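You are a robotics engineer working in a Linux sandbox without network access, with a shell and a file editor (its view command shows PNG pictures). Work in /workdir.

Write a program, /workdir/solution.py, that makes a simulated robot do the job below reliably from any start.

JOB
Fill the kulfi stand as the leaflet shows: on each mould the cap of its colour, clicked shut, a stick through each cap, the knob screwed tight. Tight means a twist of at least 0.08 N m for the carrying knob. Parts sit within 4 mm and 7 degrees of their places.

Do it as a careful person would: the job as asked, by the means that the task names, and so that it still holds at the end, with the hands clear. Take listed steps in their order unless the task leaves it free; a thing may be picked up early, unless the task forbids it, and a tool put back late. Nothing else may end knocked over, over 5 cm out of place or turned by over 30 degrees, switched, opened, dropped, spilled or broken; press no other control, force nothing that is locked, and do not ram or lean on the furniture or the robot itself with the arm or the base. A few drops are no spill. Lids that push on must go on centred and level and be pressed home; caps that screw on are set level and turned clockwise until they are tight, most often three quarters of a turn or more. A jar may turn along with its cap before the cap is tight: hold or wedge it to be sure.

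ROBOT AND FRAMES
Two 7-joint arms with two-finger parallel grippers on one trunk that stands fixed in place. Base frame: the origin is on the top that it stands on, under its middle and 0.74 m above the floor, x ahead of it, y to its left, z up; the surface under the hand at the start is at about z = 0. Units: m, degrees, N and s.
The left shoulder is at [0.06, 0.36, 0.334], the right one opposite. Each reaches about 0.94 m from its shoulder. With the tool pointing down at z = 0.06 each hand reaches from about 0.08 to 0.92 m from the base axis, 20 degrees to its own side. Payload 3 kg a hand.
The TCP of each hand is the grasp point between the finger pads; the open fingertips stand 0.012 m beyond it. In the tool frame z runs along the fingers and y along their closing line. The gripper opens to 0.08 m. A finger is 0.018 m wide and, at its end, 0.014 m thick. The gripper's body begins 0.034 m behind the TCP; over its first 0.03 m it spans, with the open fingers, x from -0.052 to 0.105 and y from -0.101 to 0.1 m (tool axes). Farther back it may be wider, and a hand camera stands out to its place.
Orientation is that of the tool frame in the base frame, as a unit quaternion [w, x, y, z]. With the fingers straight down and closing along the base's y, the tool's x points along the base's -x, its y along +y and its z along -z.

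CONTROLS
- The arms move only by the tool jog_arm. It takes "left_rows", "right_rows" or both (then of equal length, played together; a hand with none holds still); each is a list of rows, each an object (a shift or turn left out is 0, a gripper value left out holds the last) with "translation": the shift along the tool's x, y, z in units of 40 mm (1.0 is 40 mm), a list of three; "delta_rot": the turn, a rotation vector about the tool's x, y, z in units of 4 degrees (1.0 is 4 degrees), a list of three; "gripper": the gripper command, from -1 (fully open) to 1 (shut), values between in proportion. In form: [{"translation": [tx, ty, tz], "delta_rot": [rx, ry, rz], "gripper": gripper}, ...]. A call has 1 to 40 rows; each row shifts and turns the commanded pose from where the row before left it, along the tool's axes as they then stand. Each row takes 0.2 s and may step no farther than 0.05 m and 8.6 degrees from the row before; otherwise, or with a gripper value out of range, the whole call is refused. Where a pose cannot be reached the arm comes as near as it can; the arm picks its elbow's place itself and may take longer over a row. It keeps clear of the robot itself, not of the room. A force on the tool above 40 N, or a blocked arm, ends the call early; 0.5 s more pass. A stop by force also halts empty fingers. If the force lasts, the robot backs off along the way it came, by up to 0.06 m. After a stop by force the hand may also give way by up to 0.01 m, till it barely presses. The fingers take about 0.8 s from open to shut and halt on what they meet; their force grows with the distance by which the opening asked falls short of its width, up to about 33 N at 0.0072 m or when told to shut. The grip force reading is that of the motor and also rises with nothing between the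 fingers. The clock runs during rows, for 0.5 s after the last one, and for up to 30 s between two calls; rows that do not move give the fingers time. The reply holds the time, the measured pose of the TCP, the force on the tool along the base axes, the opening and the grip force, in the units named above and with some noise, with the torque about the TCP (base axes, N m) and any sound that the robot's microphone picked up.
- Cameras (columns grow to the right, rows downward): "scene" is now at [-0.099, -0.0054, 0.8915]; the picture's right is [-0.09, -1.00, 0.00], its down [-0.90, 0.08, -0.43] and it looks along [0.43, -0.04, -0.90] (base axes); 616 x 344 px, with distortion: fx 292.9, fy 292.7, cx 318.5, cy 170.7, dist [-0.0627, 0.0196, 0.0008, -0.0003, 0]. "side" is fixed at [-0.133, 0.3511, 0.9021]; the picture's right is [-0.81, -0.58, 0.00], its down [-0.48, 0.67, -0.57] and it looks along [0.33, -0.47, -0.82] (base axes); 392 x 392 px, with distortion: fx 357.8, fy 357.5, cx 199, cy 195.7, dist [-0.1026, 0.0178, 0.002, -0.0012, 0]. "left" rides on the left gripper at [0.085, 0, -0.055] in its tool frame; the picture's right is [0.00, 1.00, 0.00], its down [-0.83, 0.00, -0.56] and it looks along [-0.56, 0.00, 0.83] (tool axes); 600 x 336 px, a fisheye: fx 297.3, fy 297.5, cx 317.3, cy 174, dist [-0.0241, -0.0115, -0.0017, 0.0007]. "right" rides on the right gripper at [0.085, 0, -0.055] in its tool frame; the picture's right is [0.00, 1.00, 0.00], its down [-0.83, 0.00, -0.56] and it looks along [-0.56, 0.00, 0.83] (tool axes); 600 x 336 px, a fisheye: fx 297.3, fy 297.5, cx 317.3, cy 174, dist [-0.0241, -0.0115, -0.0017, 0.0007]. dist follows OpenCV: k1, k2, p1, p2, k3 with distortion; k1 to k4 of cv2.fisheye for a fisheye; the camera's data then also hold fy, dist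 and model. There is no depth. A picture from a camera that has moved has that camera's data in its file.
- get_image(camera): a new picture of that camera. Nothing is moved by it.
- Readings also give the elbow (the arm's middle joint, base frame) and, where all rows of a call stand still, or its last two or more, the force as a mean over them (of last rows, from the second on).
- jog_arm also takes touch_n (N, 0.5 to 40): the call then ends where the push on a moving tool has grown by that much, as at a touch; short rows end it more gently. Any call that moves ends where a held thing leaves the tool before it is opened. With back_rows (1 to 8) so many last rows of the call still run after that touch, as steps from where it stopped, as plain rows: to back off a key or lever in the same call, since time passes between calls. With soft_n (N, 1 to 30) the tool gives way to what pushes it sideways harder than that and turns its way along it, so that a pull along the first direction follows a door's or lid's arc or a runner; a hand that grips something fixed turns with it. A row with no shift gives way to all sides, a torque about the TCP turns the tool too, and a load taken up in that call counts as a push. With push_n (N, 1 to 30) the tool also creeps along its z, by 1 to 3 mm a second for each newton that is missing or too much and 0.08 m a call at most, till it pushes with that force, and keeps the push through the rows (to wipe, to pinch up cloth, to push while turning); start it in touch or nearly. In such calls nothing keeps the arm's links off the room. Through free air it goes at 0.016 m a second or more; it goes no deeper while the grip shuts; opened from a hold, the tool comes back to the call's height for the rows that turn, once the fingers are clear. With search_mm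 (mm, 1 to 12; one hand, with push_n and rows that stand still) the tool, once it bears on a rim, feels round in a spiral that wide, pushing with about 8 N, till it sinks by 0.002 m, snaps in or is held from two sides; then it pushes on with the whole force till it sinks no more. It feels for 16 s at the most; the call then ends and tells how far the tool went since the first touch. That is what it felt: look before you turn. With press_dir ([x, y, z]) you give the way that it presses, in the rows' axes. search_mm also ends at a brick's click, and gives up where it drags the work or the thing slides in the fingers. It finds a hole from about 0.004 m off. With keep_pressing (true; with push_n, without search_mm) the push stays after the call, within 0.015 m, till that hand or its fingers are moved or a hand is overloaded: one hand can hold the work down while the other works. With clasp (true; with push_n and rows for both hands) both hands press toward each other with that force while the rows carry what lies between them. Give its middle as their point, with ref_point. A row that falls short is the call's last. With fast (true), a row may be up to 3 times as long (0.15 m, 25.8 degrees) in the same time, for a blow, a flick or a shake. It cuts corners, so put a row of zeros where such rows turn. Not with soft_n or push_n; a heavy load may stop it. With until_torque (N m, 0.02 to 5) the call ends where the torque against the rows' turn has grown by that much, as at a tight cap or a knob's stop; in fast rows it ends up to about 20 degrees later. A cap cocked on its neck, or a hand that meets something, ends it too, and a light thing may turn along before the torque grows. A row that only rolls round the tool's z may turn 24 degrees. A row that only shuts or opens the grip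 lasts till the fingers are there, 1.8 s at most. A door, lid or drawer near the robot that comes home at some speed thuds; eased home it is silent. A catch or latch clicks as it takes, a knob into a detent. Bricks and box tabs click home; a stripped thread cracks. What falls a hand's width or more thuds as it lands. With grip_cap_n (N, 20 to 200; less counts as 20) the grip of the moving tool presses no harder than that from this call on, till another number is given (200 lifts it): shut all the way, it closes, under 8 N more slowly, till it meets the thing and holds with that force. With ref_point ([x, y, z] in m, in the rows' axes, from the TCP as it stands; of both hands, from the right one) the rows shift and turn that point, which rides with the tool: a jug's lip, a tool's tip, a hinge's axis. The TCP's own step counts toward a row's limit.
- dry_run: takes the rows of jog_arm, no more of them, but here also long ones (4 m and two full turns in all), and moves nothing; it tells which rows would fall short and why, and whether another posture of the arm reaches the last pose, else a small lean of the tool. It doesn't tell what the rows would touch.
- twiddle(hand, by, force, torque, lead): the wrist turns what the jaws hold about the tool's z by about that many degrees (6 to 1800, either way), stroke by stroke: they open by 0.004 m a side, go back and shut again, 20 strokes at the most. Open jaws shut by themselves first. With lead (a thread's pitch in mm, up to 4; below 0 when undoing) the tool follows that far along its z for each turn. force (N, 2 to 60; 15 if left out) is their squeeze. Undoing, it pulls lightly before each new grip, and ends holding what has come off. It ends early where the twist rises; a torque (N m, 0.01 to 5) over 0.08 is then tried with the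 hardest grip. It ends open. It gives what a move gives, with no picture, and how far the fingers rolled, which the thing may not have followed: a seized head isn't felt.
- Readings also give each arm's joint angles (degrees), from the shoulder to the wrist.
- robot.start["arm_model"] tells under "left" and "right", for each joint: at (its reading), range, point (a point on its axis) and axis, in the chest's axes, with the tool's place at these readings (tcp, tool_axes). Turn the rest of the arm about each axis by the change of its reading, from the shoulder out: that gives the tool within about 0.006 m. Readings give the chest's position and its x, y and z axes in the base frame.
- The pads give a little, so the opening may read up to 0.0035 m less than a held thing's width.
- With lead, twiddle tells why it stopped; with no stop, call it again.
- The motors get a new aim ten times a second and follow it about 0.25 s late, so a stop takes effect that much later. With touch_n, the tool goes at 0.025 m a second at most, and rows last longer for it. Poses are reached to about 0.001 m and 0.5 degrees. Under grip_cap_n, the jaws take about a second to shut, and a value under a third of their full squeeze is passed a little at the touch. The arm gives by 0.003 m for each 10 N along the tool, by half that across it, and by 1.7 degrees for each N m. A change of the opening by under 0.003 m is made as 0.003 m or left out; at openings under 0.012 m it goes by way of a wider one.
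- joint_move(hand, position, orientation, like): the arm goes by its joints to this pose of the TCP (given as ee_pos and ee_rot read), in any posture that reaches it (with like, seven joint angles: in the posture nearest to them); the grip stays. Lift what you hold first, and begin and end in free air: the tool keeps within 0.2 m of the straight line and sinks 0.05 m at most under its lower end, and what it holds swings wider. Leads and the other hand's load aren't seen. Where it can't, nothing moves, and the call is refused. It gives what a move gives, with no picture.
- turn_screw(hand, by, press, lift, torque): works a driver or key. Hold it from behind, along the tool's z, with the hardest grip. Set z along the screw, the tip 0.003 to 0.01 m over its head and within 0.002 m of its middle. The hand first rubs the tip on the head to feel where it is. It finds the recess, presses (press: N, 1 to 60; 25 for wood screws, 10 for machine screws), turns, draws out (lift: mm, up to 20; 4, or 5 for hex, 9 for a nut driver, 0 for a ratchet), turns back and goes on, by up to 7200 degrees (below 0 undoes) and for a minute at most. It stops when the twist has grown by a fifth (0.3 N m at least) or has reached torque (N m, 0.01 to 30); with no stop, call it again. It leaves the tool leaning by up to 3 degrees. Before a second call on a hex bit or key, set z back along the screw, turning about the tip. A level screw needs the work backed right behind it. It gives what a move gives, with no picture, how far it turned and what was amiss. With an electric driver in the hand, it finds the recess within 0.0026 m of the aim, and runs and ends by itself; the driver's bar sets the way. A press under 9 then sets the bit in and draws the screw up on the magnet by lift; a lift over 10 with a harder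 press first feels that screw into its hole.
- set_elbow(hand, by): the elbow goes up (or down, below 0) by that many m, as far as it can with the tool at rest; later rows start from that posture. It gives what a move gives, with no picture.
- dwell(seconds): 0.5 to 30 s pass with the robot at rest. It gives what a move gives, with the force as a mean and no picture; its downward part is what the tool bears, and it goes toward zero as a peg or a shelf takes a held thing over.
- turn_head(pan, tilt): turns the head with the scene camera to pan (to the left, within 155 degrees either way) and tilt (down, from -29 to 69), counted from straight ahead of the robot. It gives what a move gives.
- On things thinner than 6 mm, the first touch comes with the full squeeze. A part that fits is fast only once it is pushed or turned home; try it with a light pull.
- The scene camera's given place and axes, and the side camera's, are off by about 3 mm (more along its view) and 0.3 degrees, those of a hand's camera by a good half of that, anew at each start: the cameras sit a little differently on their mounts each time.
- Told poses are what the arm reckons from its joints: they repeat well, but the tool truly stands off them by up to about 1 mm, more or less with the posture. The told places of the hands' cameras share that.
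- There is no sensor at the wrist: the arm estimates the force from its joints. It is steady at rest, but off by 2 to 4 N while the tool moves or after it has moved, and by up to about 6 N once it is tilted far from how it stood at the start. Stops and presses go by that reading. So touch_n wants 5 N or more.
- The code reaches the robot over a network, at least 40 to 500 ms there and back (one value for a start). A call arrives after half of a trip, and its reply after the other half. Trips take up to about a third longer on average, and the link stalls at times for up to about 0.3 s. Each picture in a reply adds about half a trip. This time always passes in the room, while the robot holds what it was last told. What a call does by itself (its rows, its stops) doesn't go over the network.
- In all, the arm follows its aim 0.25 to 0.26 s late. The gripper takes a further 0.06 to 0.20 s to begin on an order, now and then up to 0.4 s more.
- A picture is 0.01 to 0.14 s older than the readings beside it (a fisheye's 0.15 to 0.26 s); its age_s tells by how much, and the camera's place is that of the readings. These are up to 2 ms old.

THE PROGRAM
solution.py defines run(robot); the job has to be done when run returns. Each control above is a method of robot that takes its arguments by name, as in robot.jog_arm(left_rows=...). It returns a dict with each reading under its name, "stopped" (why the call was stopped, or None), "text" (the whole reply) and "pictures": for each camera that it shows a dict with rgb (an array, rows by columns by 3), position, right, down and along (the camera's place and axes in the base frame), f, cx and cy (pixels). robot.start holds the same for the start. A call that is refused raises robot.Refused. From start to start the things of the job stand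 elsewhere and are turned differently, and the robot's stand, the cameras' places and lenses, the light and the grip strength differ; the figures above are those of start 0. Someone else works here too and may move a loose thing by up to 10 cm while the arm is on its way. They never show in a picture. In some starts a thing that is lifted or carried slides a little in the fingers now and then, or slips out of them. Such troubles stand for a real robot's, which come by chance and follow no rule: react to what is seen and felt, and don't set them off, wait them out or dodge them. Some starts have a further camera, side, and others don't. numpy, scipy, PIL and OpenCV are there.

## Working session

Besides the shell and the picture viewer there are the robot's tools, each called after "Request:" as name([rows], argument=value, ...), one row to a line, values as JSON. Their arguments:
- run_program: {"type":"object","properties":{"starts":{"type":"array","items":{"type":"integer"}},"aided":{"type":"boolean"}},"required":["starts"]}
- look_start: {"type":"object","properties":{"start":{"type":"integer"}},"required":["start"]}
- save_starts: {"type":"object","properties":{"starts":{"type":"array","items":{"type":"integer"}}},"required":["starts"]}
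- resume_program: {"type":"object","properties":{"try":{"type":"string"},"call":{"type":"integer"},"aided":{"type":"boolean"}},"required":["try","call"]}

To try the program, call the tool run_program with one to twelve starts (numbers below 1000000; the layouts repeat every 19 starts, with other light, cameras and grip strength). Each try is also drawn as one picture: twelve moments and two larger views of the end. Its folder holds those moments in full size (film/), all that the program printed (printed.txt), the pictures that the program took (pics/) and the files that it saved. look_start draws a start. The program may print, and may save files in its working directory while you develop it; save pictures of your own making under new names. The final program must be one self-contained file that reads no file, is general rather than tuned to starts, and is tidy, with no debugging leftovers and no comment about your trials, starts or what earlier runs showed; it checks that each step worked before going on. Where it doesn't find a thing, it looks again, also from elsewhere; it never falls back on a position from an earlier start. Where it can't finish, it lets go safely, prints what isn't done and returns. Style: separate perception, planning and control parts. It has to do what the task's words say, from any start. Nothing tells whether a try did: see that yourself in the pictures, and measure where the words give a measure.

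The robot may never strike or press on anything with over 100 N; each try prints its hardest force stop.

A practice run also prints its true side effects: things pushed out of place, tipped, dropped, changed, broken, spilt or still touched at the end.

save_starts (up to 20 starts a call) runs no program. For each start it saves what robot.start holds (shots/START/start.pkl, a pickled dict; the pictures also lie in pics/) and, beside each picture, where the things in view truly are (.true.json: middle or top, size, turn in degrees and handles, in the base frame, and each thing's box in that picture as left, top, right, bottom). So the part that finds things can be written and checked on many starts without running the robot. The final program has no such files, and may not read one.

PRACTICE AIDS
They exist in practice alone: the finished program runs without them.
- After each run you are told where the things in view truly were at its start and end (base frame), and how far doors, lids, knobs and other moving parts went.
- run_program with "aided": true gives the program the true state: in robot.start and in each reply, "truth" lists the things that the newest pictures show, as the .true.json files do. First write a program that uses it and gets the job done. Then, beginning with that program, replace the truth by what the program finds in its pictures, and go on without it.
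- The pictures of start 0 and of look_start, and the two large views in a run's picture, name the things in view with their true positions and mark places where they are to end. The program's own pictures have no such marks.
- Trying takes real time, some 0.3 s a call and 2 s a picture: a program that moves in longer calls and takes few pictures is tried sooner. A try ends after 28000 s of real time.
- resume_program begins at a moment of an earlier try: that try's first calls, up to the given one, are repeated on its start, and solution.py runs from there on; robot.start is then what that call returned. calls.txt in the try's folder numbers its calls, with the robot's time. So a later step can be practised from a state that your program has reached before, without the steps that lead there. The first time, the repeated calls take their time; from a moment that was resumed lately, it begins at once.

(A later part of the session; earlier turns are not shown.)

```bash
cd /workdir; cat src/c_scene.py
```

```text
# ======================================================================================
# Perception: finding the stand and the parts, and keeping track of them
# ======================================================================================

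CELL = 0.002
LEAST_SCORE = 0.27
LEAST_SUPPORT = 0.19
SURE_SUPPORT = 0.26
LEAST_STANDING = 0.24  # of the support for a part that stands at a new place
LEAST_FALLEN = 0.145  # of a fallen part's votes times its support
# Where a held part is looked for: how far down the fingers (m), give or take so much (m), and how many pixels wide.
SLIDES = ((0.0, 0.001, 8), (0.0, 0.004, 30), (0.009, 0.003, 20), (0.017, 0.003, 20))
LEVELS = np.arange(0.006, 0.04, 0.008)  # the heights at which the edges of a fallen part are looked for
DIRECTIONS = heading(np.arange(0, 180, 12))
WORK_MIDDLE = np.array([0.38, 0.0])
GRID = np.stack(np.meshgrid(np.arange(0.04, 0.62, CELL), np.arange(-0.72, 0.72, CELL), indexing="ij"), -1)


def upright(shape, place, height=0.0):
    return Body(shape, np.array([place[0], place[1], height]), UP)


def grid_in(view, height):
    """Where the grid's cells show in the view at this height, and how much the view counts for each."""
    points = np.concatenate([GRID, np.full(GRID.shape[:2] + (1,), height)], -1)
    pixels = view.project(points)
    steepness = unit(view.eye - points)[..., 2]
    return pixels, ((view.sample(view.free.astype(np.float32), pixels) > 0.99) * steepness ** 4).astype(np.float32)


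def edges_on_grid(view, height, directions):
    """For each direction, how clearly the view shows a level edge across it in each cell; and the cells' weights."""
    pixels, weight = grid_in(view, height)
    flat = view.sample(cv2.GaussianBlur(view.rgb, (0, 0), 0.8), pixels)
    gx, gy = (cv2.Scharr(flat, cv2.CV_32F, dy, 1 - dy) / 32 for dy in (0, 1))
    xx, xy, yy = (gx * gx).sum(2), (gx * gy).sum(2), (gy * gy).sum(2)
    edges = []
    for cos, sin in directions.astype(np.float32):
        across = np.maximum(xx * cos * cos + 2 * xy * cos * sin + yy * sin * sin, 0)
        edge = np.maximum(np.sqrt(across) - 1.5 * np.sqrt(np.maximum(xx + yy - across, 0)), 0) ** 2
        edges.append(np.float32(edge / (edge + (1.5 * view.faint) ** 2)))
    return np.array(edges), weight


def rim_votes(views, height, radius):
    """For each cell of the grid, how well the views bear out a level circle round it (0 to 1)."""
    votes, weights = np.zeros((2, *GRID.shape[:2]), np.float32)
    for view in views:
        edges, weight = edges_on_grid(view, height, DIRECTIONS)
        own = np.zeros((*GRID.shape[:2], 2), np.float32)
        for edge, (cos, sin) in zip(edges, DIRECTIONS):
            for step in (radius / CELL, -radius / CELL):
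                shift = np.array([[1, 0, step * sin], [0, 1, step * cos]])
                own += cv2.warpAffine(np.dstack([weight * edge, weight]), shift, edge.shape[::-1]) / 30
        votes += cv2.dilate(own[..., 0], np.ones((3, 3)))
        weights += own[..., 1]
    return votes / (weights + 0.2)


def mean_on_grid(views, images, heights):
    """For each cell of the grid, the mean of the views' images at these heights over it."""
    total, weights = np.zeros((2, *GRID.shape[:2]), np.float32)
    for view, image in zip(views, images):
        for height in heights:
            pixels, weight = grid_in(view, height)
            total += weight * view.sample(image, pixels)
            weights += weight
    return total / (weights + 0.2 * len(heights))


def rod_image(view):
    """How clearly each pixel lies on something thin and yellowish (0 to 1)."""
    yellow = cv2.GaussianBlur(view.rgb @ np.float32([1, 1, -2]), (0, 0), 1.0)
    ridge = cv2.morphologyEx(yellow, cv2.MORPH_TOPHAT, cv2.getStructuringElement(cv2.MORPH_ELLIPSE, (17, 17)))
    return ridge ** 2 / (ridge ** 2 + 20 ** 2)


def likeness(patch, colour, tints):
    """How like the tints are to the patch in that colour (0 to 1)."""
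    depth = np.linalg.norm(patch.tints[colour])
    miss = np.linalg.norm(tints[..., :2] - patch.tints[colour], axis=-1) / (0.09 + 0.27 * depth)
    off = np.maximum(patch.lightness[0] - 0.7 * depth - tints[..., 2], tints[..., 2] - patch.lightness[1])
    return np.exp(-0.5 * (miss ** 2 + (off.clip(0) / 0.2) ** 2))


def cell_at(place):
    return tuple(np.round((place - GRID[0, 0]) / CELL).astype(int))


def peaks(votes, least, apart, count):
    """The best places on the grid, with their votes."""
    votes, found = cv2.GaussianBlur(votes, (0, 0), 0.8), []
    while len(found) < count and votes.max() > least:
        place = GRID[np.unravel_index(votes.argmax(), votes.shape)]
        found.append((place, float(votes.max())))
        votes = votes * (np.linalg.norm(GRID - place, axis=2) > apart)
    return found


@dataclass
class Stand:
    """The kulfi stand: its centre on the table, and the direction from there to the yellow mould's ring."""
    centre: np.ndarray
    angle: float

    def bearing(self, colour):
        return self.angle + 72 * COLOURS.index(colour)

    def place(self, colour):
        """The middle of that colour's ring; for any other colour, the post."""
        return self.centre + RING_CIRCLE * heading(self.bearing(colour)) if colour in COLOURS else self.centre

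    def bodies(self):
        return ([upright(DISC, self.centre), upright(POST, self.centre)]
                + [upright(shape, self.place(colour)) for colour in COLOURS for shape in (RING, CUP)])

    def moved(self, motion):
        rot, shift = motion
        return Stand(rot[:2, :2] @ self.centre + shift[:2], self.angle + np.degrees(np.arctan2(rot[1, 0], rot[0, 0])))


@dataclass
class Tray:
    centre: np.ndarray
    angle: float

    def beyond_rim(self, points):
        """How far outside the rim the points are, seen from above; below zero inside it."""
        local = (points[..., :2] - self.centre) @ heading(self.angle + np.array([0, 90])).T
        return (np.abs(local) - TRAY_SIZE / 2).max(-1)


def floor_at(points, trays):
    """The height of the tray or table under the points."""
    return TRAY_FLOOR * np.any([tray.beyond_rim(points) < 0 for tray in trays], 0)


@dataclass(eq=False)
class Part:
    """A part that is still to be fitted, where it was last seen."""
    kind: Kind
    colour: str
    body: Body

    @property
    def fallen(self):
        return self.body.tilt > FALLEN

    @property
    def standing(self):
        return bool(not self.fallen and self.body.foot[2] < TRAY_FLOOR + 0.001)

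    @property
    def patch(self):
        return self.kind.side if self.fallen else self.kind.top

    def bodies(self):
        return [self.body] + [Body(HOLDER, self.body.foot, UP)] * (self.kind is STICKS and self.standing)

    def patch_points(self, eye):
        """Where its colour shows: all round on one that is upright, on the near side of one that has fallen."""
        rings = np.array([self.body.ring(height, self.patch.radius) for height in self.patch.heights])
        nearest = np.argsort(np.linalg.norm(rings[0] - eye, axis=1))
        return rings[:, nearest[:5] if self.fallen else nearest].reshape(-1, 3)

    def likeness(self, views, others):
        """How like its own colour the views show it (0 to 1); the steeper a view, the more it counts."""
        total, weights = 0.0, 0.0
        for view in views:
            points = self.patch_points(view.eye)
            seen = points[view.shows(points, others)]
            if len(seen):
                tints = np.median(view.tints(view.project(seen)[None])[0], 0)
                weight = unit(view.eye - seen[0])[2] ** 4 * (len(seen) / len(points)) ** 4
                total += weight * np.log(likeness(self.patch, self.colour, tints) + 0.05)
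                weights += weight
        return np.exp(total / weights) if weights > (len(views) > 1) * 0.1 else 0.0


def find_stand(views):
    """The stand, with the ring nearest to the robot taken for the front one; None if the views don't show it."""
    discs = peaks(rim_votes(views, DISC.height, DISC.radius) * (GRID[..., 0] > 0.15), 0.45, 0.1, 1)
    if not discs:
        return None
    centre, angles = discs[0][0], np.arange(144.0, 216.0)
    cells = np.round((centre + RING_CIRCLE * heading(angles[:, None] + 72 * np.arange(5)) - GRID[0, 0]) / CELL)
    rims = [(RING.height, RING.radius)] + [(kind.seat + kind.rim[0], kind.rim[1]) for kind in (MOULDS, CAPS)]
    votes = cv2.GaussianBlur(np.max([rim_votes(views, *rim) for rim in rims], 0), (0, 0), 1.5)
    return Stand(centre, angles[cv2.remap(votes, *np.float32(cells.T[::-1]), cv2.INTER_LINEAR).sum(0).argmax()])


def find_trays(views, stand):
    """The trays on either side of the stand, or those of them that the views show."""
    seen = [edges_on_grid(view, TRAY_RIM, np.eye(2)) for view in views]
    edges = sum(edge * weight for edge, weight in seen) / (sum(weight for _, weight in seen) + 0.1)
    edges, angles = [cv2.blur(edge, (3, 3)) for edge in edges], np.arange(-24.0, 24.1, 1.5)
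    middle, votes = int(TRAY_SIZE.max() / CELL * 0.75), []
    for angle in angles:
        axes, vote = heading(angle + np.array([0, 90])), 0
        for i, edge in enumerate(edges):
            sides = (np.array([-0.5, 0.5])[:, None, None] * TRAY_SIZE[i] * axes[i]
                     + np.linspace(-0.45, 0.45, 100)[:, None] * TRAY_SIZE[1 - i] * axes[1 - i])
            kernel = np.zeros((2 * middle + 1, 2 * middle + 1), np.float32)
            np.add.at(kernel, tuple(np.round(sides.reshape(-1, 2) / CELL).astype(int).T + middle), 1 / 400)
            vote = vote + cv2.filter2D(edge, -1, kernel, borderType=cv2.BORDER_CONSTANT)
        votes.append(vote)
    best, aside = np.argmax(votes, 0), np.abs(GRID[..., 1] - stand.centre[1]) > 0.17
    return [Tray(place, angles[best[cell_at(place)]])
            for place, _ in peaks(np.max(votes, 0) * aside, 0.35, TRAY_SIZE.min(), 2)]


def find_leaflet(views):
    """The middle of the line on which the leaflet's white stands on the table; None if the views don't show it."""
    white, weights = np.zeros((2, *GRID.shape[:2]), np.float32)
    for view in views:
        pixels, weight = grid_in(view, 0.0)
        lightness = view.tints(pixels)[..., 2]
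        if weight.any():
            white += weight * np.clip((lightness - np.percentile(lightness[weight > 0], 70)) / 0.3, 0, 1)
            weights += weight
    strip = cv2.blur(white / (weights + 0.01), (round(LEAFLET_WIDTH / CELL), 5))
    found = peaks((np.roll(strip, -3, 0) - np.roll(strip, 3, 0)) * (GRID[..., 0] > 0.44), 0.3, 0.1, 1)
    return found[0][0] if found else None


def clear_of(bodies, radius):
    """The cells of the grid on which something of this radius has room beside the bodies."""
    room = np.ones(GRID.shape[:2], bool)
    for x, y, width, _ in (column for body in bodies for column in body.columns()):
        room &= np.hypot(GRID[..., 0] - x, GRID[..., 1] - y) > width + radius
    return room


def find_parts(views, kind, colours, known):
    """The upright parts of a kind and of these colours that the views show, beside the known bodies."""
    if not colours:
        return []
    votes = rim_votes(views, TRAY_FLOOR - 0.001 + kind.rim[0], kind.rim[1])
    if kind is STICKS:
        votes = np.sqrt(votes * mean_on_grid(views, [rod_image(view) for view in views], np.linspace(0.05, 0.135, 6)))
    found = peaks(votes * (GRID[..., 0] < 0.53) * clear_of(known, kind.rim[1] - 0.005), 0.3, 1.5 * kind.rim[1], 20)
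    parts = [[Part(kind, colour, upright(kind.shape, place, TRAY_FLOOR)) for colour in colours] for place, _ in found]
    scores = np.reshape([vote * part.likeness(views, known) for row, (_, vote) in zip(parts, found) for part in row],
                        (len(found), len(colours)))
    return [parts[i][j] for i, j in zip(*linear_sum_assignment(-scores)) if scores[i, j] > LEAST_SCORE]


def resting(shape, tilt, bearing):
    """A body that rests on a tray with its middle over the origin, tilted towards the bearing."""
    cos, sin = heading(tilt)
    axis = np.r_[sin * heading(bearing), cos]
    lift = max(radius * sin - height * cos for height, radius in shape.outline)
    return Body(shape, np.r_[-axis[:2] * shape.height / 2, TRAY_FLOOR + lift], axis)


def edges_by_level(views):
    """For each of the levels and directions, how clearly the views show an edge at or next to each cell."""
    def widened(edges, weight):
        return np.array([cv2.dilate(edge, np.ones((3, 3))) for edge in edges]) * weight, weight

    sums = [[sum(part) for part in zip(*(widened(*edges_on_grid(view, height, DIRECTIONS)) for view in views))]
            for height in LEVELS]
    return [edges / (weights + 0.1) for edges, weights in sums]


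def gathered(maps, offsets):
    """For each cell, the mean of the maps, each read at its offset from that cell."""
    return sum(np.roll(each, -np.round(offset[:2] / CELL).astype(int), (0, 1))
               for each, offset in zip(maps, offsets)) / len(offsets)


def outline_votes(edges, body):
    """For each cell, how well the edges bear out the body, as seen from above, shifted from the origin to there."""
    points, tangents = body.contour(UP, 0.006)
    hidden = body.contains(points[:, None] + np.arange(0, 0.05, 0.002)[:, None] * UP).any(1)
    seen = ~hidden & (np.abs(tangents[:, 2]) < 0.9)
    levels = np.abs(points[seen, 2:] - LEVELS).argmin(1)
    directions = np.abs(tangents[seen, :2] @ DIRECTIONS.T).argmin(1)
    return gathered([edges[i][j] for i, j in zip(levels, directions)], points[seen])


def refit(views, part, bodies, others, reach):
    """The part where these bodies of it best fit the views, and their support; one that stands is kept standing."""
    side = unit(np.cross(UP, part.body.axis) + [1e-6, 0, 0])
    spread = [0.003, 0.003, 0, 0, 0, 0] if part.standing else [0.003, 0.003, 0.003, 6, 6, 6]
    motion, support = fit_bodies(views, bodies, spread, reach, others, part.body.middle,
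                                 np.c_[np.cross(side, UP), side, UP])
    return replace(part, body=part.body.moved(motion)), support


def settle(views, part, others):
    """The part where it best fits the views that look down on it, and how well they bear it out."""
    middle = part.body.middle
    weights = np.array([view.shows(middle[None], others)[0] * unit(view.eye - middle)[2] for view in views])
    views = [views[i] for i in np.argsort(-weights)[:3] if weights[i] > min(0.7, 0.9 * weights.max())]
    part, support = refit(views, part, [part.body], others, 11)
    return part, support * min(2 * part.likeness(views, others), 1)


def find_fallen(views, edges, kind, colour, known, back):
    """A part where it has fallen, short of the table's back, and how well the views bear it out; or None and 0."""
    if kind is STICKS:
        images = [rod_image(view) for view in views]
    else:
        images = [np.float32(likeness(kind.side, colour, view.tints(view.pixels))) for view in views]
    paint = mean_on_grid(views, images, [0.007 + kind.shape.radius * 0.7])
    room = clear_of(known, 0.002 if kind is STICKS else -0.005) * (GRID[..., 0] > 0.13) * (GRID[..., 0] < back)
    guesses = []
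    for tilt in kind.tilts:
        for bearing in np.arange(0, 360, 0.6 / kind.shape.height if tilt < 180 else 360):
            body = resting(kind.shape, tilt, bearing)
            points = body.at(np.linspace(0, 0.14, 24)[:, None]) if kind is STICKS else body.ring(*kind.side.heights, 0.006)
            votes = outline_votes(edges, body) * np.sqrt(gathered([paint] * len(points), points)) * room
            guesses += [(vote, body.moved((np.eye(3), np.r_[place, 0]))) for place, vote in peaks(votes, 0.0, 0.05, 2)]
    fits = [(*settle(views, Part(kind, colour, body), known), vote)
            for vote, body in sorted(guesses, key=lambda guess: -guess[0])[:4 if kind is STICKS else 16]]
    part, support, vote = max(fits, key=lambda fit: fit[1] * fit[2], default=(None, 0, 0))
    return (part, support) if support * vote > LEAST_FALLEN * (2 if kind is STICKS else 1) else (None, 0.0)


class Scene:
    """Where the stand and the loose parts were last seen, and what is on the stand."""

    def __init__(self):
        self.leaflet = None
        self.stand = None
        self.trays = []
        self.loose = []
        self.empty_holders = []
        self.fitted = []  # the steps whose parts are on the stand

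    def standing(self, shape, place):
        """A body of the shape that stands at the place, on a tray or on the table."""
        return upright(shape, place, floor_at(place, self.trays))

    def home(self, kind, colour):
        return upright(kind.shape, self.stand.place(colour), kind.seat)

    def receiver(self, kind, colour):
        """The body that is to take a part, where that can be seen on its own."""
        if kind is KNOBS:
            return upright(POST, self.stand.centre)
        return self.home(BELOW[kind], colour) if kind in BELOW else None

    def assembly(self):
        return self.stand.bodies() + [self.home(*step) for step in self.fitted] if self.stand else []

    def loose_bodies(self, without=None):
        return [body for part in self.loose if part is not without for body in part.bodies()]

    def candidates(self, kind, colour):
        return [part for part in self.loose if part.kind is kind and (kind is STICKS or part.colour == colour)]

    def missing(self, kind):
        """The colours of the parts of a kind that are neither on the stand nor known to be loose."""
        colours = [step[1] for step in STEPS if step[0] is kind and step not in self.fitted]
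        if kind is STICKS:
            return (len(colours) - len(self.candidates(kind, None))) * list(BAMBOO.tints)
        return [colour for colour in colours if not self.candidates(kind, colour)]

    def lacks(self, kind, colour):
        """Whether a part that this step might need is missing or has fallen."""
        return (bool({colour, *BAMBOO.tints} & set(self.missing(kind)))
                or any(part.fallen for part in self.candidates(kind, colour)))

    def free_places(self, kind, without=None):
        """A few places at which a part of the kind can be stood: in the empty holders, or else well apart on the trays."""
        others = self.assembly() + self.loose_bodies(without)
        if kind is STICKS:
            return [holder.foot for holder in self.empty_holders
                    if all(np.linalg.norm((body.foot - holder.foot)[:2]) > 0.015 for body in others)]
        spots = GRID[::5, ::5]
        room = np.min([np.linalg.norm(spots - body.middle[:2], axis=2) - body.shape.radius
                       for body in others + self.empty_holders], 0, initial=0.11)
        on_tray = np.any([tray.beyond_rim(spots) < -0.045 for tray in self.trays], 0)
        votes = (room > 0.055) * on_tray * (1 + 5 * room - np.linalg.norm((spots - WORK_MIDDLE) * [2, 1], axis=2))
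        return [np.r_[place, TRAY_FLOOR] for place, _ in peaks(np.kron(votes, np.ones((5, 5))), 0.1, 0.09, 6)]

    def forget(self, part):
        self.loose = [other for other in self.loose if other is not part]

    def take_up(self, part):
        self.forget(part)
        self.empty_holders += part.bodies()[1:]

    def take_survey(self, views):
        """Finds the stand and all loose parts anew; a part that does not stand where it stood gets a closer search."""
        def stood_there(part):
            return any(old.kind is part.kind and not old.fallen
                       and np.linalg.norm((old.body.foot - part.body.foot)[:2]) < 0.006 for old in before)

        if self.leaflet is None:
            self.leaflet = find_leaflet(views)
        stand, before = find_stand(views), self.loose if self.stand else None
        if stand and self.stand:
            stand.angle += 72 * round((self.stand.angle - stand.angle) / 72)
        self.stand, self.loose = stand or self.stand, []
        if self.stand is None:
            return
        self.trays = max(find_trays(views, self.stand), self.trays, key=len)
        for kind in (CAPS, MOULDS, STICKS, KNOBS):
            found = find_parts(views, kind, self.missing(kind), self.assembly() + self.loose_bodies() + self.empty_holders)
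            self.loose += [replace(part, body=self.standing(kind.shape, part.body.foot))
                           for part in found if before is None or stood_there(part)]
        edges = edges_by_level(views) if any(self.missing(kind) for kind in KINDS) else None
        for kind in (CAPS, MOULDS, STICKS, KNOBS):
            for colour in self.missing(kind):
                self.search(views, edges, kind, colour)

    def search(self, views, edges, kind, colour):
        """Adds a missing part to the loose ones if the views show it, standing or fallen."""
        known, back = self.assembly() + self.loose_bodies(), 0.56 if self.leaflet is None else self.leaflet[0] - 0.005
        finds = [find_fallen(views, edges, kind, colour, known, back)]
        for part in find_parts(views, kind, 3 * [colour], known):
            part.body = self.standing(kind.shape, part.body.foot)
            support = settle(views, part, known)[1]
            if support > LEAST_STANDING:
                finds.append((part, support + 0.05))
        part, _ = max(finds, key=lambda find: find[1])
        if part:
            self.loose.append(part)

    def track_part(self, views, part):
        """Sharpens a part's place, by the last view alone where it stands; tells whether it is still there."""
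        others = self.assembly() + self.loose_bodies(without=part)
        reach = 10 if part.standing or len(views) > 1 else 20
        found, support = refit(views[-1:] if part.standing else views, part, part.bodies(), others, reach)
        glossy = part.kind is KNOBS and support > 0.35  # the knob's gloss can hide its black
        if (support < (SURE_SUPPORT if part.kind is STICKS else LEAST_SUPPORT)
                or found.likeness(views[-1:], others) < 0.3 and not glossy):
            self.forget(part)
            return False
        part.body = found.body
        return True

    def track_stand(self, view, held=()):
        """Sharpens the stand's place; tells whether it is still there."""
        motion, support = fit_bodies([view], self.assembly(), [0.003, 0.003, 0, 0, 0, 3.0], 10,
                                     [*held, *self.loose_bodies()])
        if support >= LEAST_SUPPORT:
            self.stand = self.stand.moved(motion)
        return support >= LEAST_SUPPORT

    def locate(self, view, body, held=()):
        """Where a body of the assembly truly is, and the fit's support."""
        others = [other for other in self.assembly()
                  if other.shape is not body.shape or np.linalg.norm(other.foot - body.foot) > 0.01]
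        motion, support = fit_bodies([view], [body], [0.001, 0.001, 0, 0, 0, 0], 6, [*held, *others])
        return body.moved(motion), support

    def shows_at_home(self, view, kind, colour, short):
        """Whether the view shows that part in its home, or at most that far short of it."""
        return any(self.locate(view, self.home(kind, colour).moved((np.eye(3), lift * UP)))[1] >= SURE_SUPPORT
                   for lift in np.arange(0.0, short + 0.001, 0.002))


def stick_tip(view, body):
    """A ray to the lower end of a held stick, where its hue ends or its shade takes a step; None if it shows no end."""
    level = body.at((view.eye - body.foot) @ body.axis)
    line = level + STICK.radius * unit(view.eye - level) - body.axis / np.linspace(1 / 0.096, 1 / 0.6, 560)[:, None]
    colours = np.log(view.sample(view.rgb, view.project(line)[None])[0] + 8)
    change = colours - np.median(colours[:200], 0)
    shade = change.mean(1, keepdims=True)
    steps = shade[:, 0] - np.cumsum(np.gradient(cv2.GaussianBlur(shade, (0, 0), 4)[:, 0]).clip(-0.004, 0.004))
    unlike = np.hypot(np.linalg.norm(change - shade, axis=1) / 0.13, (steps - np.median(steps[:200])) / 0.22)
    end = np.cumsum(1 - np.minimum(unlike, 2)).argmax()
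    return unit(line[end] - view.eye) if 110 < end < len(line) - 20 else None


def stick_slide(view, body):
    """The motion by which a held stick has slid along the fingers, as the rim of its upper end shows it."""
    around = np.r_[-50:51:10, 130:231:10]
    rim = body.at(STICK.height - STICK_BEVEL) + STICK.radius * heading(around) @ view.tool[:, :2].T
    tangents = heading(around + 90) @ view.tool[:, :2].T
    fits = []
    for drop, slide, reach in SLIDES:
        lower = -drop * body.axis
        (rot, shift), support = fit_motion([view], lambda _, motion: (rim + lower + motion[1], tangents), view.tcp,
                                           view.tool, np.array([0, 0.0002, slide, 0, 0, 0]), reach)
        fits.append((support - 0.15 * bool(fits), support, (rot, shift + lower)))
    _, support, motion = max(fits, key=lambda fit: fit[0])
    return motion if support > 0.4 else STILL


def track_held_stick(view, body):
    """As track_held, for a stick: its sides give its lean across the picture, and its two ends the rest."""
    tcp, tool = view.tcp, view.tool
    motion, support = fit_bodies([view], [replace(body, shape=STICK_SIDES)], [0, 0.0004, 0, 0.5, 0, 0], 8, [], tcp, tool)
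    body = body.moved(motion)
    body = body.moved(stick_slide(view, body))
    ray = stick_tip(view, body)
    if support < LEAST_SUPPORT or ray is None:
        return None
    pivot = body.at((tcp - body.foot) @ body.axis)
    length = np.linalg.norm(pivot - body.foot)
    eye = view.eye - (STICK.radius - STICK_BEVEL) * tool[:, 0]
    nearest = eye + ray * ((pivot - eye) @ ray)
    foot = nearest + ray * np.sqrt(max(length ** 2 - ((nearest - pivot) ** 2).sum(), 0))
    return Body(STICK, foot, unit(pivot - foot))


def track_held(view, body):
    """Where a part now sits between the fingers, having been where body says; None if it can't be made out."""
    if body.shape is STICK:
        return track_held_stick(view, body)
    fits = []
    for drop, slide, reach in SLIDES:
        lower = replace(body, foot=body.at(-drop))
        motion, support = fit_bodies([view], [lower], [slide, 0.0004, slide, 0.2, 1200 * slide, 0], reach,
                                     pivot=view.tcp, frame=view.tool)
        fits.append((support - 0.04 * bool(fits), support, lower.moved(motion)))
    _, support, body = max(fits, key=lambda fit: fit[0])
    return body if support >= LEAST_SUPPORT else None
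```

```bash
cd /workdir; cat src/e_control.py; cat dev/harness.py; cat dev/build.sh
```

```text
# ======================================================================================
# Control: one hand's moves, grip and pictures
# ======================================================================================

FULL_OPENING = 0.08
GUARD = 7.0  # N: the push at which a careful move ends


class Trouble(Exception):
    """A step did not work out."""


class Refusal(Trouble):
    """The robot did not accept a call."""


class Hand:
    """Drives one arm and keeps its latest readings."""

    def __init__(self, robot, side, readings):
        self.robot, self.side, self.readings = robot, side, readings
        self.arm = Arm(robot.start["arm_model"][side], np.array(robot.start["chest position"]))
        self.other = None
        self.mount = CAMERA_MOUNT
        self.held = None       # the part between the fingers, with its body in the tool's axes
        self.width = 0.0       # what the jaws should read on that part
        self.way_out = []      # the corners of the way up from a grasp, while the hand is on it
        self.commanded = None  # the TCP and axes that the arm was last told, where they are known
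        self.sounds = []

    def call(self, control, **arguments):
        try:
            reply = getattr(self.robot, control)(**arguments)
        except self.robot.Refused as refusal:
            raise Refusal(f"{control} was refused: {refusal}") from refusal
        self.readings.update(reply)
        if reply.get("heard"):
            self.sounds.append(str(reply["heard"]))
        return reply

    def reading(self, name):
        return np.array(self.readings[f"{self.side}_{name}"], float)

    @property
    def axes(self):
        return Rotation.from_quat(np.roll(self.reading("ee_rot"), -1)).as_matrix()

    @property
    def pose(self):
        return pose_of(self.reading("ee_pos"), self.axes)

    @property
    def posture(self):
        return self.reading("joint angles")

    @property
    def opening(self):
        return float(self.reading("gripper_width"))

    def jog(self, rows, **options):
        return self.call("jog_arm", **{f"{self.side}_rows": rows}, **options)

    def play(self, poses, **options):
        """Jogs through the poses; tells whether something stopped it."""
        position, axes = self.commanded or (self.pose[:3], self.axes)
        rows = []
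        for pose, next_axes in zip(poses, tool_axes(poses)):
            turn = Rotation.from_matrix(axes.T @ next_axes).as_rotvec(degrees=True)
            rows.append({"translation": ((pose[:3] - position) @ axes / 0.04).tolist(),
                         "delta_rot": (turn / 4).tolist()})
            position, axes = pose[:3], next_axes
        reply = self.jog(rows, **options)
        self.commanded = None if reply["stopped"] or "out of reach" in reply["text"] else (position, axes)
        return bool(reply["stopped"])

    def move(self, goal, step=0.035, turn=0.0, **options):
        """Moves to the pose, turning the way that is nearest to turn; tells whether something stopped it."""
        for _ in range(2):
            start, goal = self.pose, np.array(goal, float)
            goal[3] = start[3] + turn + wrap(goal[3] - start[3] - turn)
            goal[4] = start[4] + wrap(goal[4] - start[4])
            span = goal - start
            count = int(max(1.15 * np.linalg.norm(span[:3]) / step, np.linalg.norm(span[3:]) / 7.0)) + 1
            for poses in np.array_split(self.arm.way(start, goal, count), count // 41 + 1):
                if self.play(poses, **options):
                    return True
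            miss = np.linalg.norm(self.pose[:3] - goal[:3])
            if miss < 0.002 and abs(wrap(self.pose[3] - goal[3])) < 1.5:
                return False
            self.commanded, turn = None, 0.0
        if miss > 0.004 or abs(wrap(self.pose[3] - goal[3])) > 3:
            raise Trouble(f"the {self.side} hand fell short of its aim")
        return False

    def go(self, goal, **options):
        """A move through free air; one that goes down among the things is slow, and a touch ends it."""
        if goal[2] < min(self.pose[2], HOVER_HEIGHT) - 0.01:
            options["touch_n"] = GUARD
        if self.move(goal, **options):
            raise Trouble(f"the {self.side} hand was stopped: {self.readings['stopped']}")

    def rise(self, height):
        if self.pose[2] < height - 0.002:
            self.go(at_height(self.pose, height))

    def leave(self, height=HOVER_HEIGHT):
        """Goes up to the height at the least, the way that it came."""
        for corner in self.way_out[:-1]:
            if corner[2] > self.pose[2] - 0.01:
                self.go(corner)
        height, self.way_out = max([height] + [corner[2] for corner in self.way_out]), []
        self.rise(height)

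    def feel_down(self, pose, slowly_from=0.008):
        """Sinks to a little below the pose, ending at a touch; tells whether there was one."""
        if self.pose[2] > pose[2] + slowly_from + 0.002 and self.move(lifted(pose, slowly_from), touch_n=GUARD):
            return True
        goal = lifted(pose, -0.007)
        rows = int(np.clip((self.pose[2] - goal[2]) / 0.0018, 2, 40))
        return self.play(self.arm.way(self.pose, goal, rows), touch_n=GUARD) or self.pose[2] > goal[2] + 0.002

    def travel(self, posture, space):
        """Takes the posture, by the joints and high above the work."""
        if np.abs(self.posture - posture).max() < 3:
            return
        if self.pose[2] < TRAVEL_HEIGHT - 0.02:
            self.rise(HOVER_HEIGHT)
            self.go(self.arm.at_ease(at_height(self.pose, TRAVEL_HEIGHT)))
        arm = self.arm.among(self.other.arm.capsules(self.other.posture), self.held and self.held.body)
        for variant in range(8):
            hops = plan_travel(arm, self.posture, posture, space, variant)
            if hops:
                with suppress(Refusal):
                    return self.hop(np.array(hops))
        raise Trouble(f"no free way for the {self.side} arm")

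    def hop(self, postures):
        _, _, positions, axes = self.arm.frames(postures)
        self.commanded = None
        for like, position, quaternion in zip(postures, positions, Rotation.from_matrix(axes).as_quat()):
            if self.call("joint_move", hand=self.side, position=position.tolist(),
                         orientation=np.roll(quaternion, 1).tolist(), like=like.tolist())["stopped"]:
                raise Trouble(f"the {self.side} arm was stopped on its way")
        self.commanded = positions[-1], axes[-1]

    def press(self, force, seconds, **options):
        """Presses straight down with that force."""
        self.jog([{}] * round(seconds / 0.2), push_n=force, press_dir=(-UP @ self.axes).tolist(), **options)
        self.commanded = None

    def screw(self, angle, torque):
        """Turns what lies between the jaws down a fine thread; tells whether it has come tight."""
        reply = self.call("twiddle", hand=self.side, by=angle, force=20, torque=torque, lead=1.0)
        self.commanded = None
        return "torque asked" in (reply["stopped"] or "")

    def grip(self, opening):
        self.jog([{"gripper": float(np.clip(1 - 2 * opening / FULL_OPENING, -1, 1))}])

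    def seize(self, part, height):
        """Shuts the jaws on a part at that height along it."""
        self.grip(0.0)
        self.held, self.width = replace(part, body=in_tool(part.body, self.pose)), part.kind.shape.width_at(height)
        self.check_grip()

    def release(self):
        self.grip(self.held.kind.opening)
        self.held = None

    def is_gripping(self):
        return self.held is not None and abs(self.opening - self.width) < 0.003

    def check_grip(self):
        if not self.is_gripping():
            raise Trouble(f"the {self.held.kind.name} is not between the fingers")

    def held_body(self):
        return self.held.body.moved((self.axes, self.pose[:3]))

    def look_at_held(self):
        """Sees how the part sits between the fingers; gives the view and the part's body."""
        view = self.look()
        self.check_grip()
        body = track_held(view, self.held.body.moved((view.tool, view.tcp)))
        if body is None:
            raise Trouble(f"the held {self.held.kind.name} can't be made out")
        self.held.body = body.moved((view.tool.T, -view.tool.T @ view.tcp))
        return view, body

    def look(self):
        """A picture of the hand's camera, taken at rest."""
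        self.call("dwell", seconds=0.5)
        picture = self.call("get_image", camera=self.side)["pictures"][self.side]
        return View(picture, self.reading("ee_pos"), self.opening, self.mount)


# ---- development harness ----
import pickle, sys, traceback
np.set_printoptions(precision=4, suppress=True, linewidth=220)
LOG=[]; TAG=['']; TRACE=open('trace.txt','w',buffering=1); NCALL=[0]; TRUTH={}; JOB=[None]
def T_(s): TRACE.write(s+'\n')
_look=Hand.look; _call=Hand.call
def look(self):
    v=_look(self); p=dict(self.readings['pictures'][self.side]); p['cam']=self.side; p['mount']=self.mount
    f=sys._getframe(1); p['tag']=TAG[0]+' '+f.f_code.co_name+'<'+f.f_back.f_code.co_name
    p['read']={k:x for k,x in self.readings.items() if k not in('pictures','arm_model','text')}; LOG.append(p); v.index=len(LOG)-1
    j=JOB[0]
    if j: 
        import copy
        sc=j.scene; B=lambda b:(b.foot.copy(),b.axis.copy())
        p['scene']=dict(stand=None if sc.stand is None else (sc.stand.centre.copy(),sc.stand.angle),loose=[(q.kind.name,q.colour,*B(q.body)) for q in sc.loose],fitted=[(k.name,c) for k,c in sc.fitted],held=None if not self.held else (self.held.kind.name,self.held.colour,*B(self.held.body)))
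    T_(f'   picture {len(LOG)-1} {p["tag"]}')
    for t in self.readings.get('truth',[]):
        if 'stick' in t['name']:
            if t['tilt']>4: T_(f"      truth: stick {t['centre']} tilt {t['tilt']}")
            continue
        o=TRUTH.get(t['name']); TRUTH[t['name']]=t
        if o and (np.abs(np.array(o['centre'])-t['centre']).max()>0.0015 or abs(o['tilt']-t['tilt'])>1): T_(f"      truth: {t['name']} {o['centre']} -> {t['centre']} tilt {t['tilt']} yaw {t['yaw']}")
    return v
def call(self,control,**a):
    try: r=_call(self,control,**a)
    except Trouble as t:
        T_(f'REFUSED {control} {t}'); raise
    NCALL[0]+=1
    if control not in('dwell','get_image') or r.get('heard'):
        extra=[l[:230] for l in r['text'].split('\n') if not l.startswith(('left_','right_','time_s','chest','head','left joints','right joints'))]
        opt={k:(len(x) if k.endswith('rows') else x) for k,x in a.items() if k not in('hand','position','orientation','like','press_dir')}
        dq=np.abs(self.posture-a['like']).max().round(1) if 'like' in a else ''
        T_(f"{NCALL[0]} t{r.get('time_s')} {self.side[0]} {control[:3]} {' '.join(f'{k[-6:]}={x}' for k,x in opt.items())} {self.pose[:3].round(4)} {self.pose[3:].round(1)} F{self.reading('ft_force')} w{self.opening} q{self.posture.round().astype(int).tolist()} {dq} {extra or ''}".replace(', ',','))
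    return r
Hand.look=look; Hand.call=call
_fit=fit_bodies
def fit_bodies(view,bodies,spread,reach,others=(),pivot=None,frame=np.eye(3)):
    m,s=_fit(view,bodies,spread,reach,others,pivot,frame); b=bodies[0].moved(m); f=sys._getframe(1)
    if f.f_back.f_code.co_name!='settle': T_(f"      fit {f.f_back.f_code.co_name if f.f_code.co_name=='refit' else f.f_code.co_name} n{len(bodies)} r{reach} support {s:.2f} foot {b.foot.round(4)} moved {((b.foot-bodies[0].foot)@frame*1000).round(1)} turn {(Rotation.from_matrix(m[0]).as_rotvec(degrees=True)@frame).round(1)}")
    return m,s
_step=Job.take_step
def take_step(self,kind,colour):
    TAG[0]=colour+'-'+kind.name; T_('== '+TAG[0]); return _step(self,kind,colour)
Job.take_step=take_step
_init=Job.__init__
def init(self,robot): _init(self,robot); JOB[0]=self
Job.__init__=init
_ts=Scene.take_survey
def ts(self,views):
    _ts(self,views); T_(f'   survey: {self.stand} '+' '.join(f'{p.colour}-{p.kind.name}{p.body.foot[:2].round(3)}'+(f'T{p.body.tilt:.0f}B{p.body.bearing:.0f}' if p.fallen else '') for p in self.loose))
Scene.take_survey=ts
_ti=Trouble.__init__
def ti(self,*a): T_('!! '+str(a[0])); Exception.__init__(self,*a)
Trouble.__init__=ti
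_play=Hand.play
def play(self,poses,**o):
    known=self.commanded is not None; st=_play(self,poses,**o)
    if not st: ERR.append((known,*(self.pose-poses[-1])))
    return st
ERR=[]; Hand.play=play
import time as _t; T0=_t.time()
def savelog(): pickle.dump(LOG,open('log.pkl','wb')); np.save('err.npy',np.array(ERR)); T_(f'real {_t.time()-T0:.0f} cpu {_t.process_time():.0f}')
_run=run
def run(robot):
    try:
        _run(robot)
        tr=robot.get_image(camera='scene').get('truth')
        if tr: pickle.dump(tr,open('end_truth.pkl','wb'))
    finally: savelog()

_lah=Hand.look_at_held
def look_at_held(self):
    old=self.held.body; r=_lah(self); new=self.held.body; k=self.held.kind
    d=(new.at(k.grasp)-old.at(k.grasp))*1000; a=np.degrees(np.arccos(min(1,new.axis@old.axis)))
    T_(f"      held {'SLID ' if np.linalg.norm(d)>2.8 or a>3 else ''}{k.name} by {d.round(1)} turn {a:.1f} foot in tool {(new.foot*1000).round(1)}")
    return r
Hand.look_at_held=look_at_held
#!/bin/bash
# usage: build.sh [extra dev files]   (no args: clean final build)
cd /workdir; cat src/[a-z]_*.py "$@" > solution.py; python3 -c "import ast;ast.parse(open('solution.py').read())"
```

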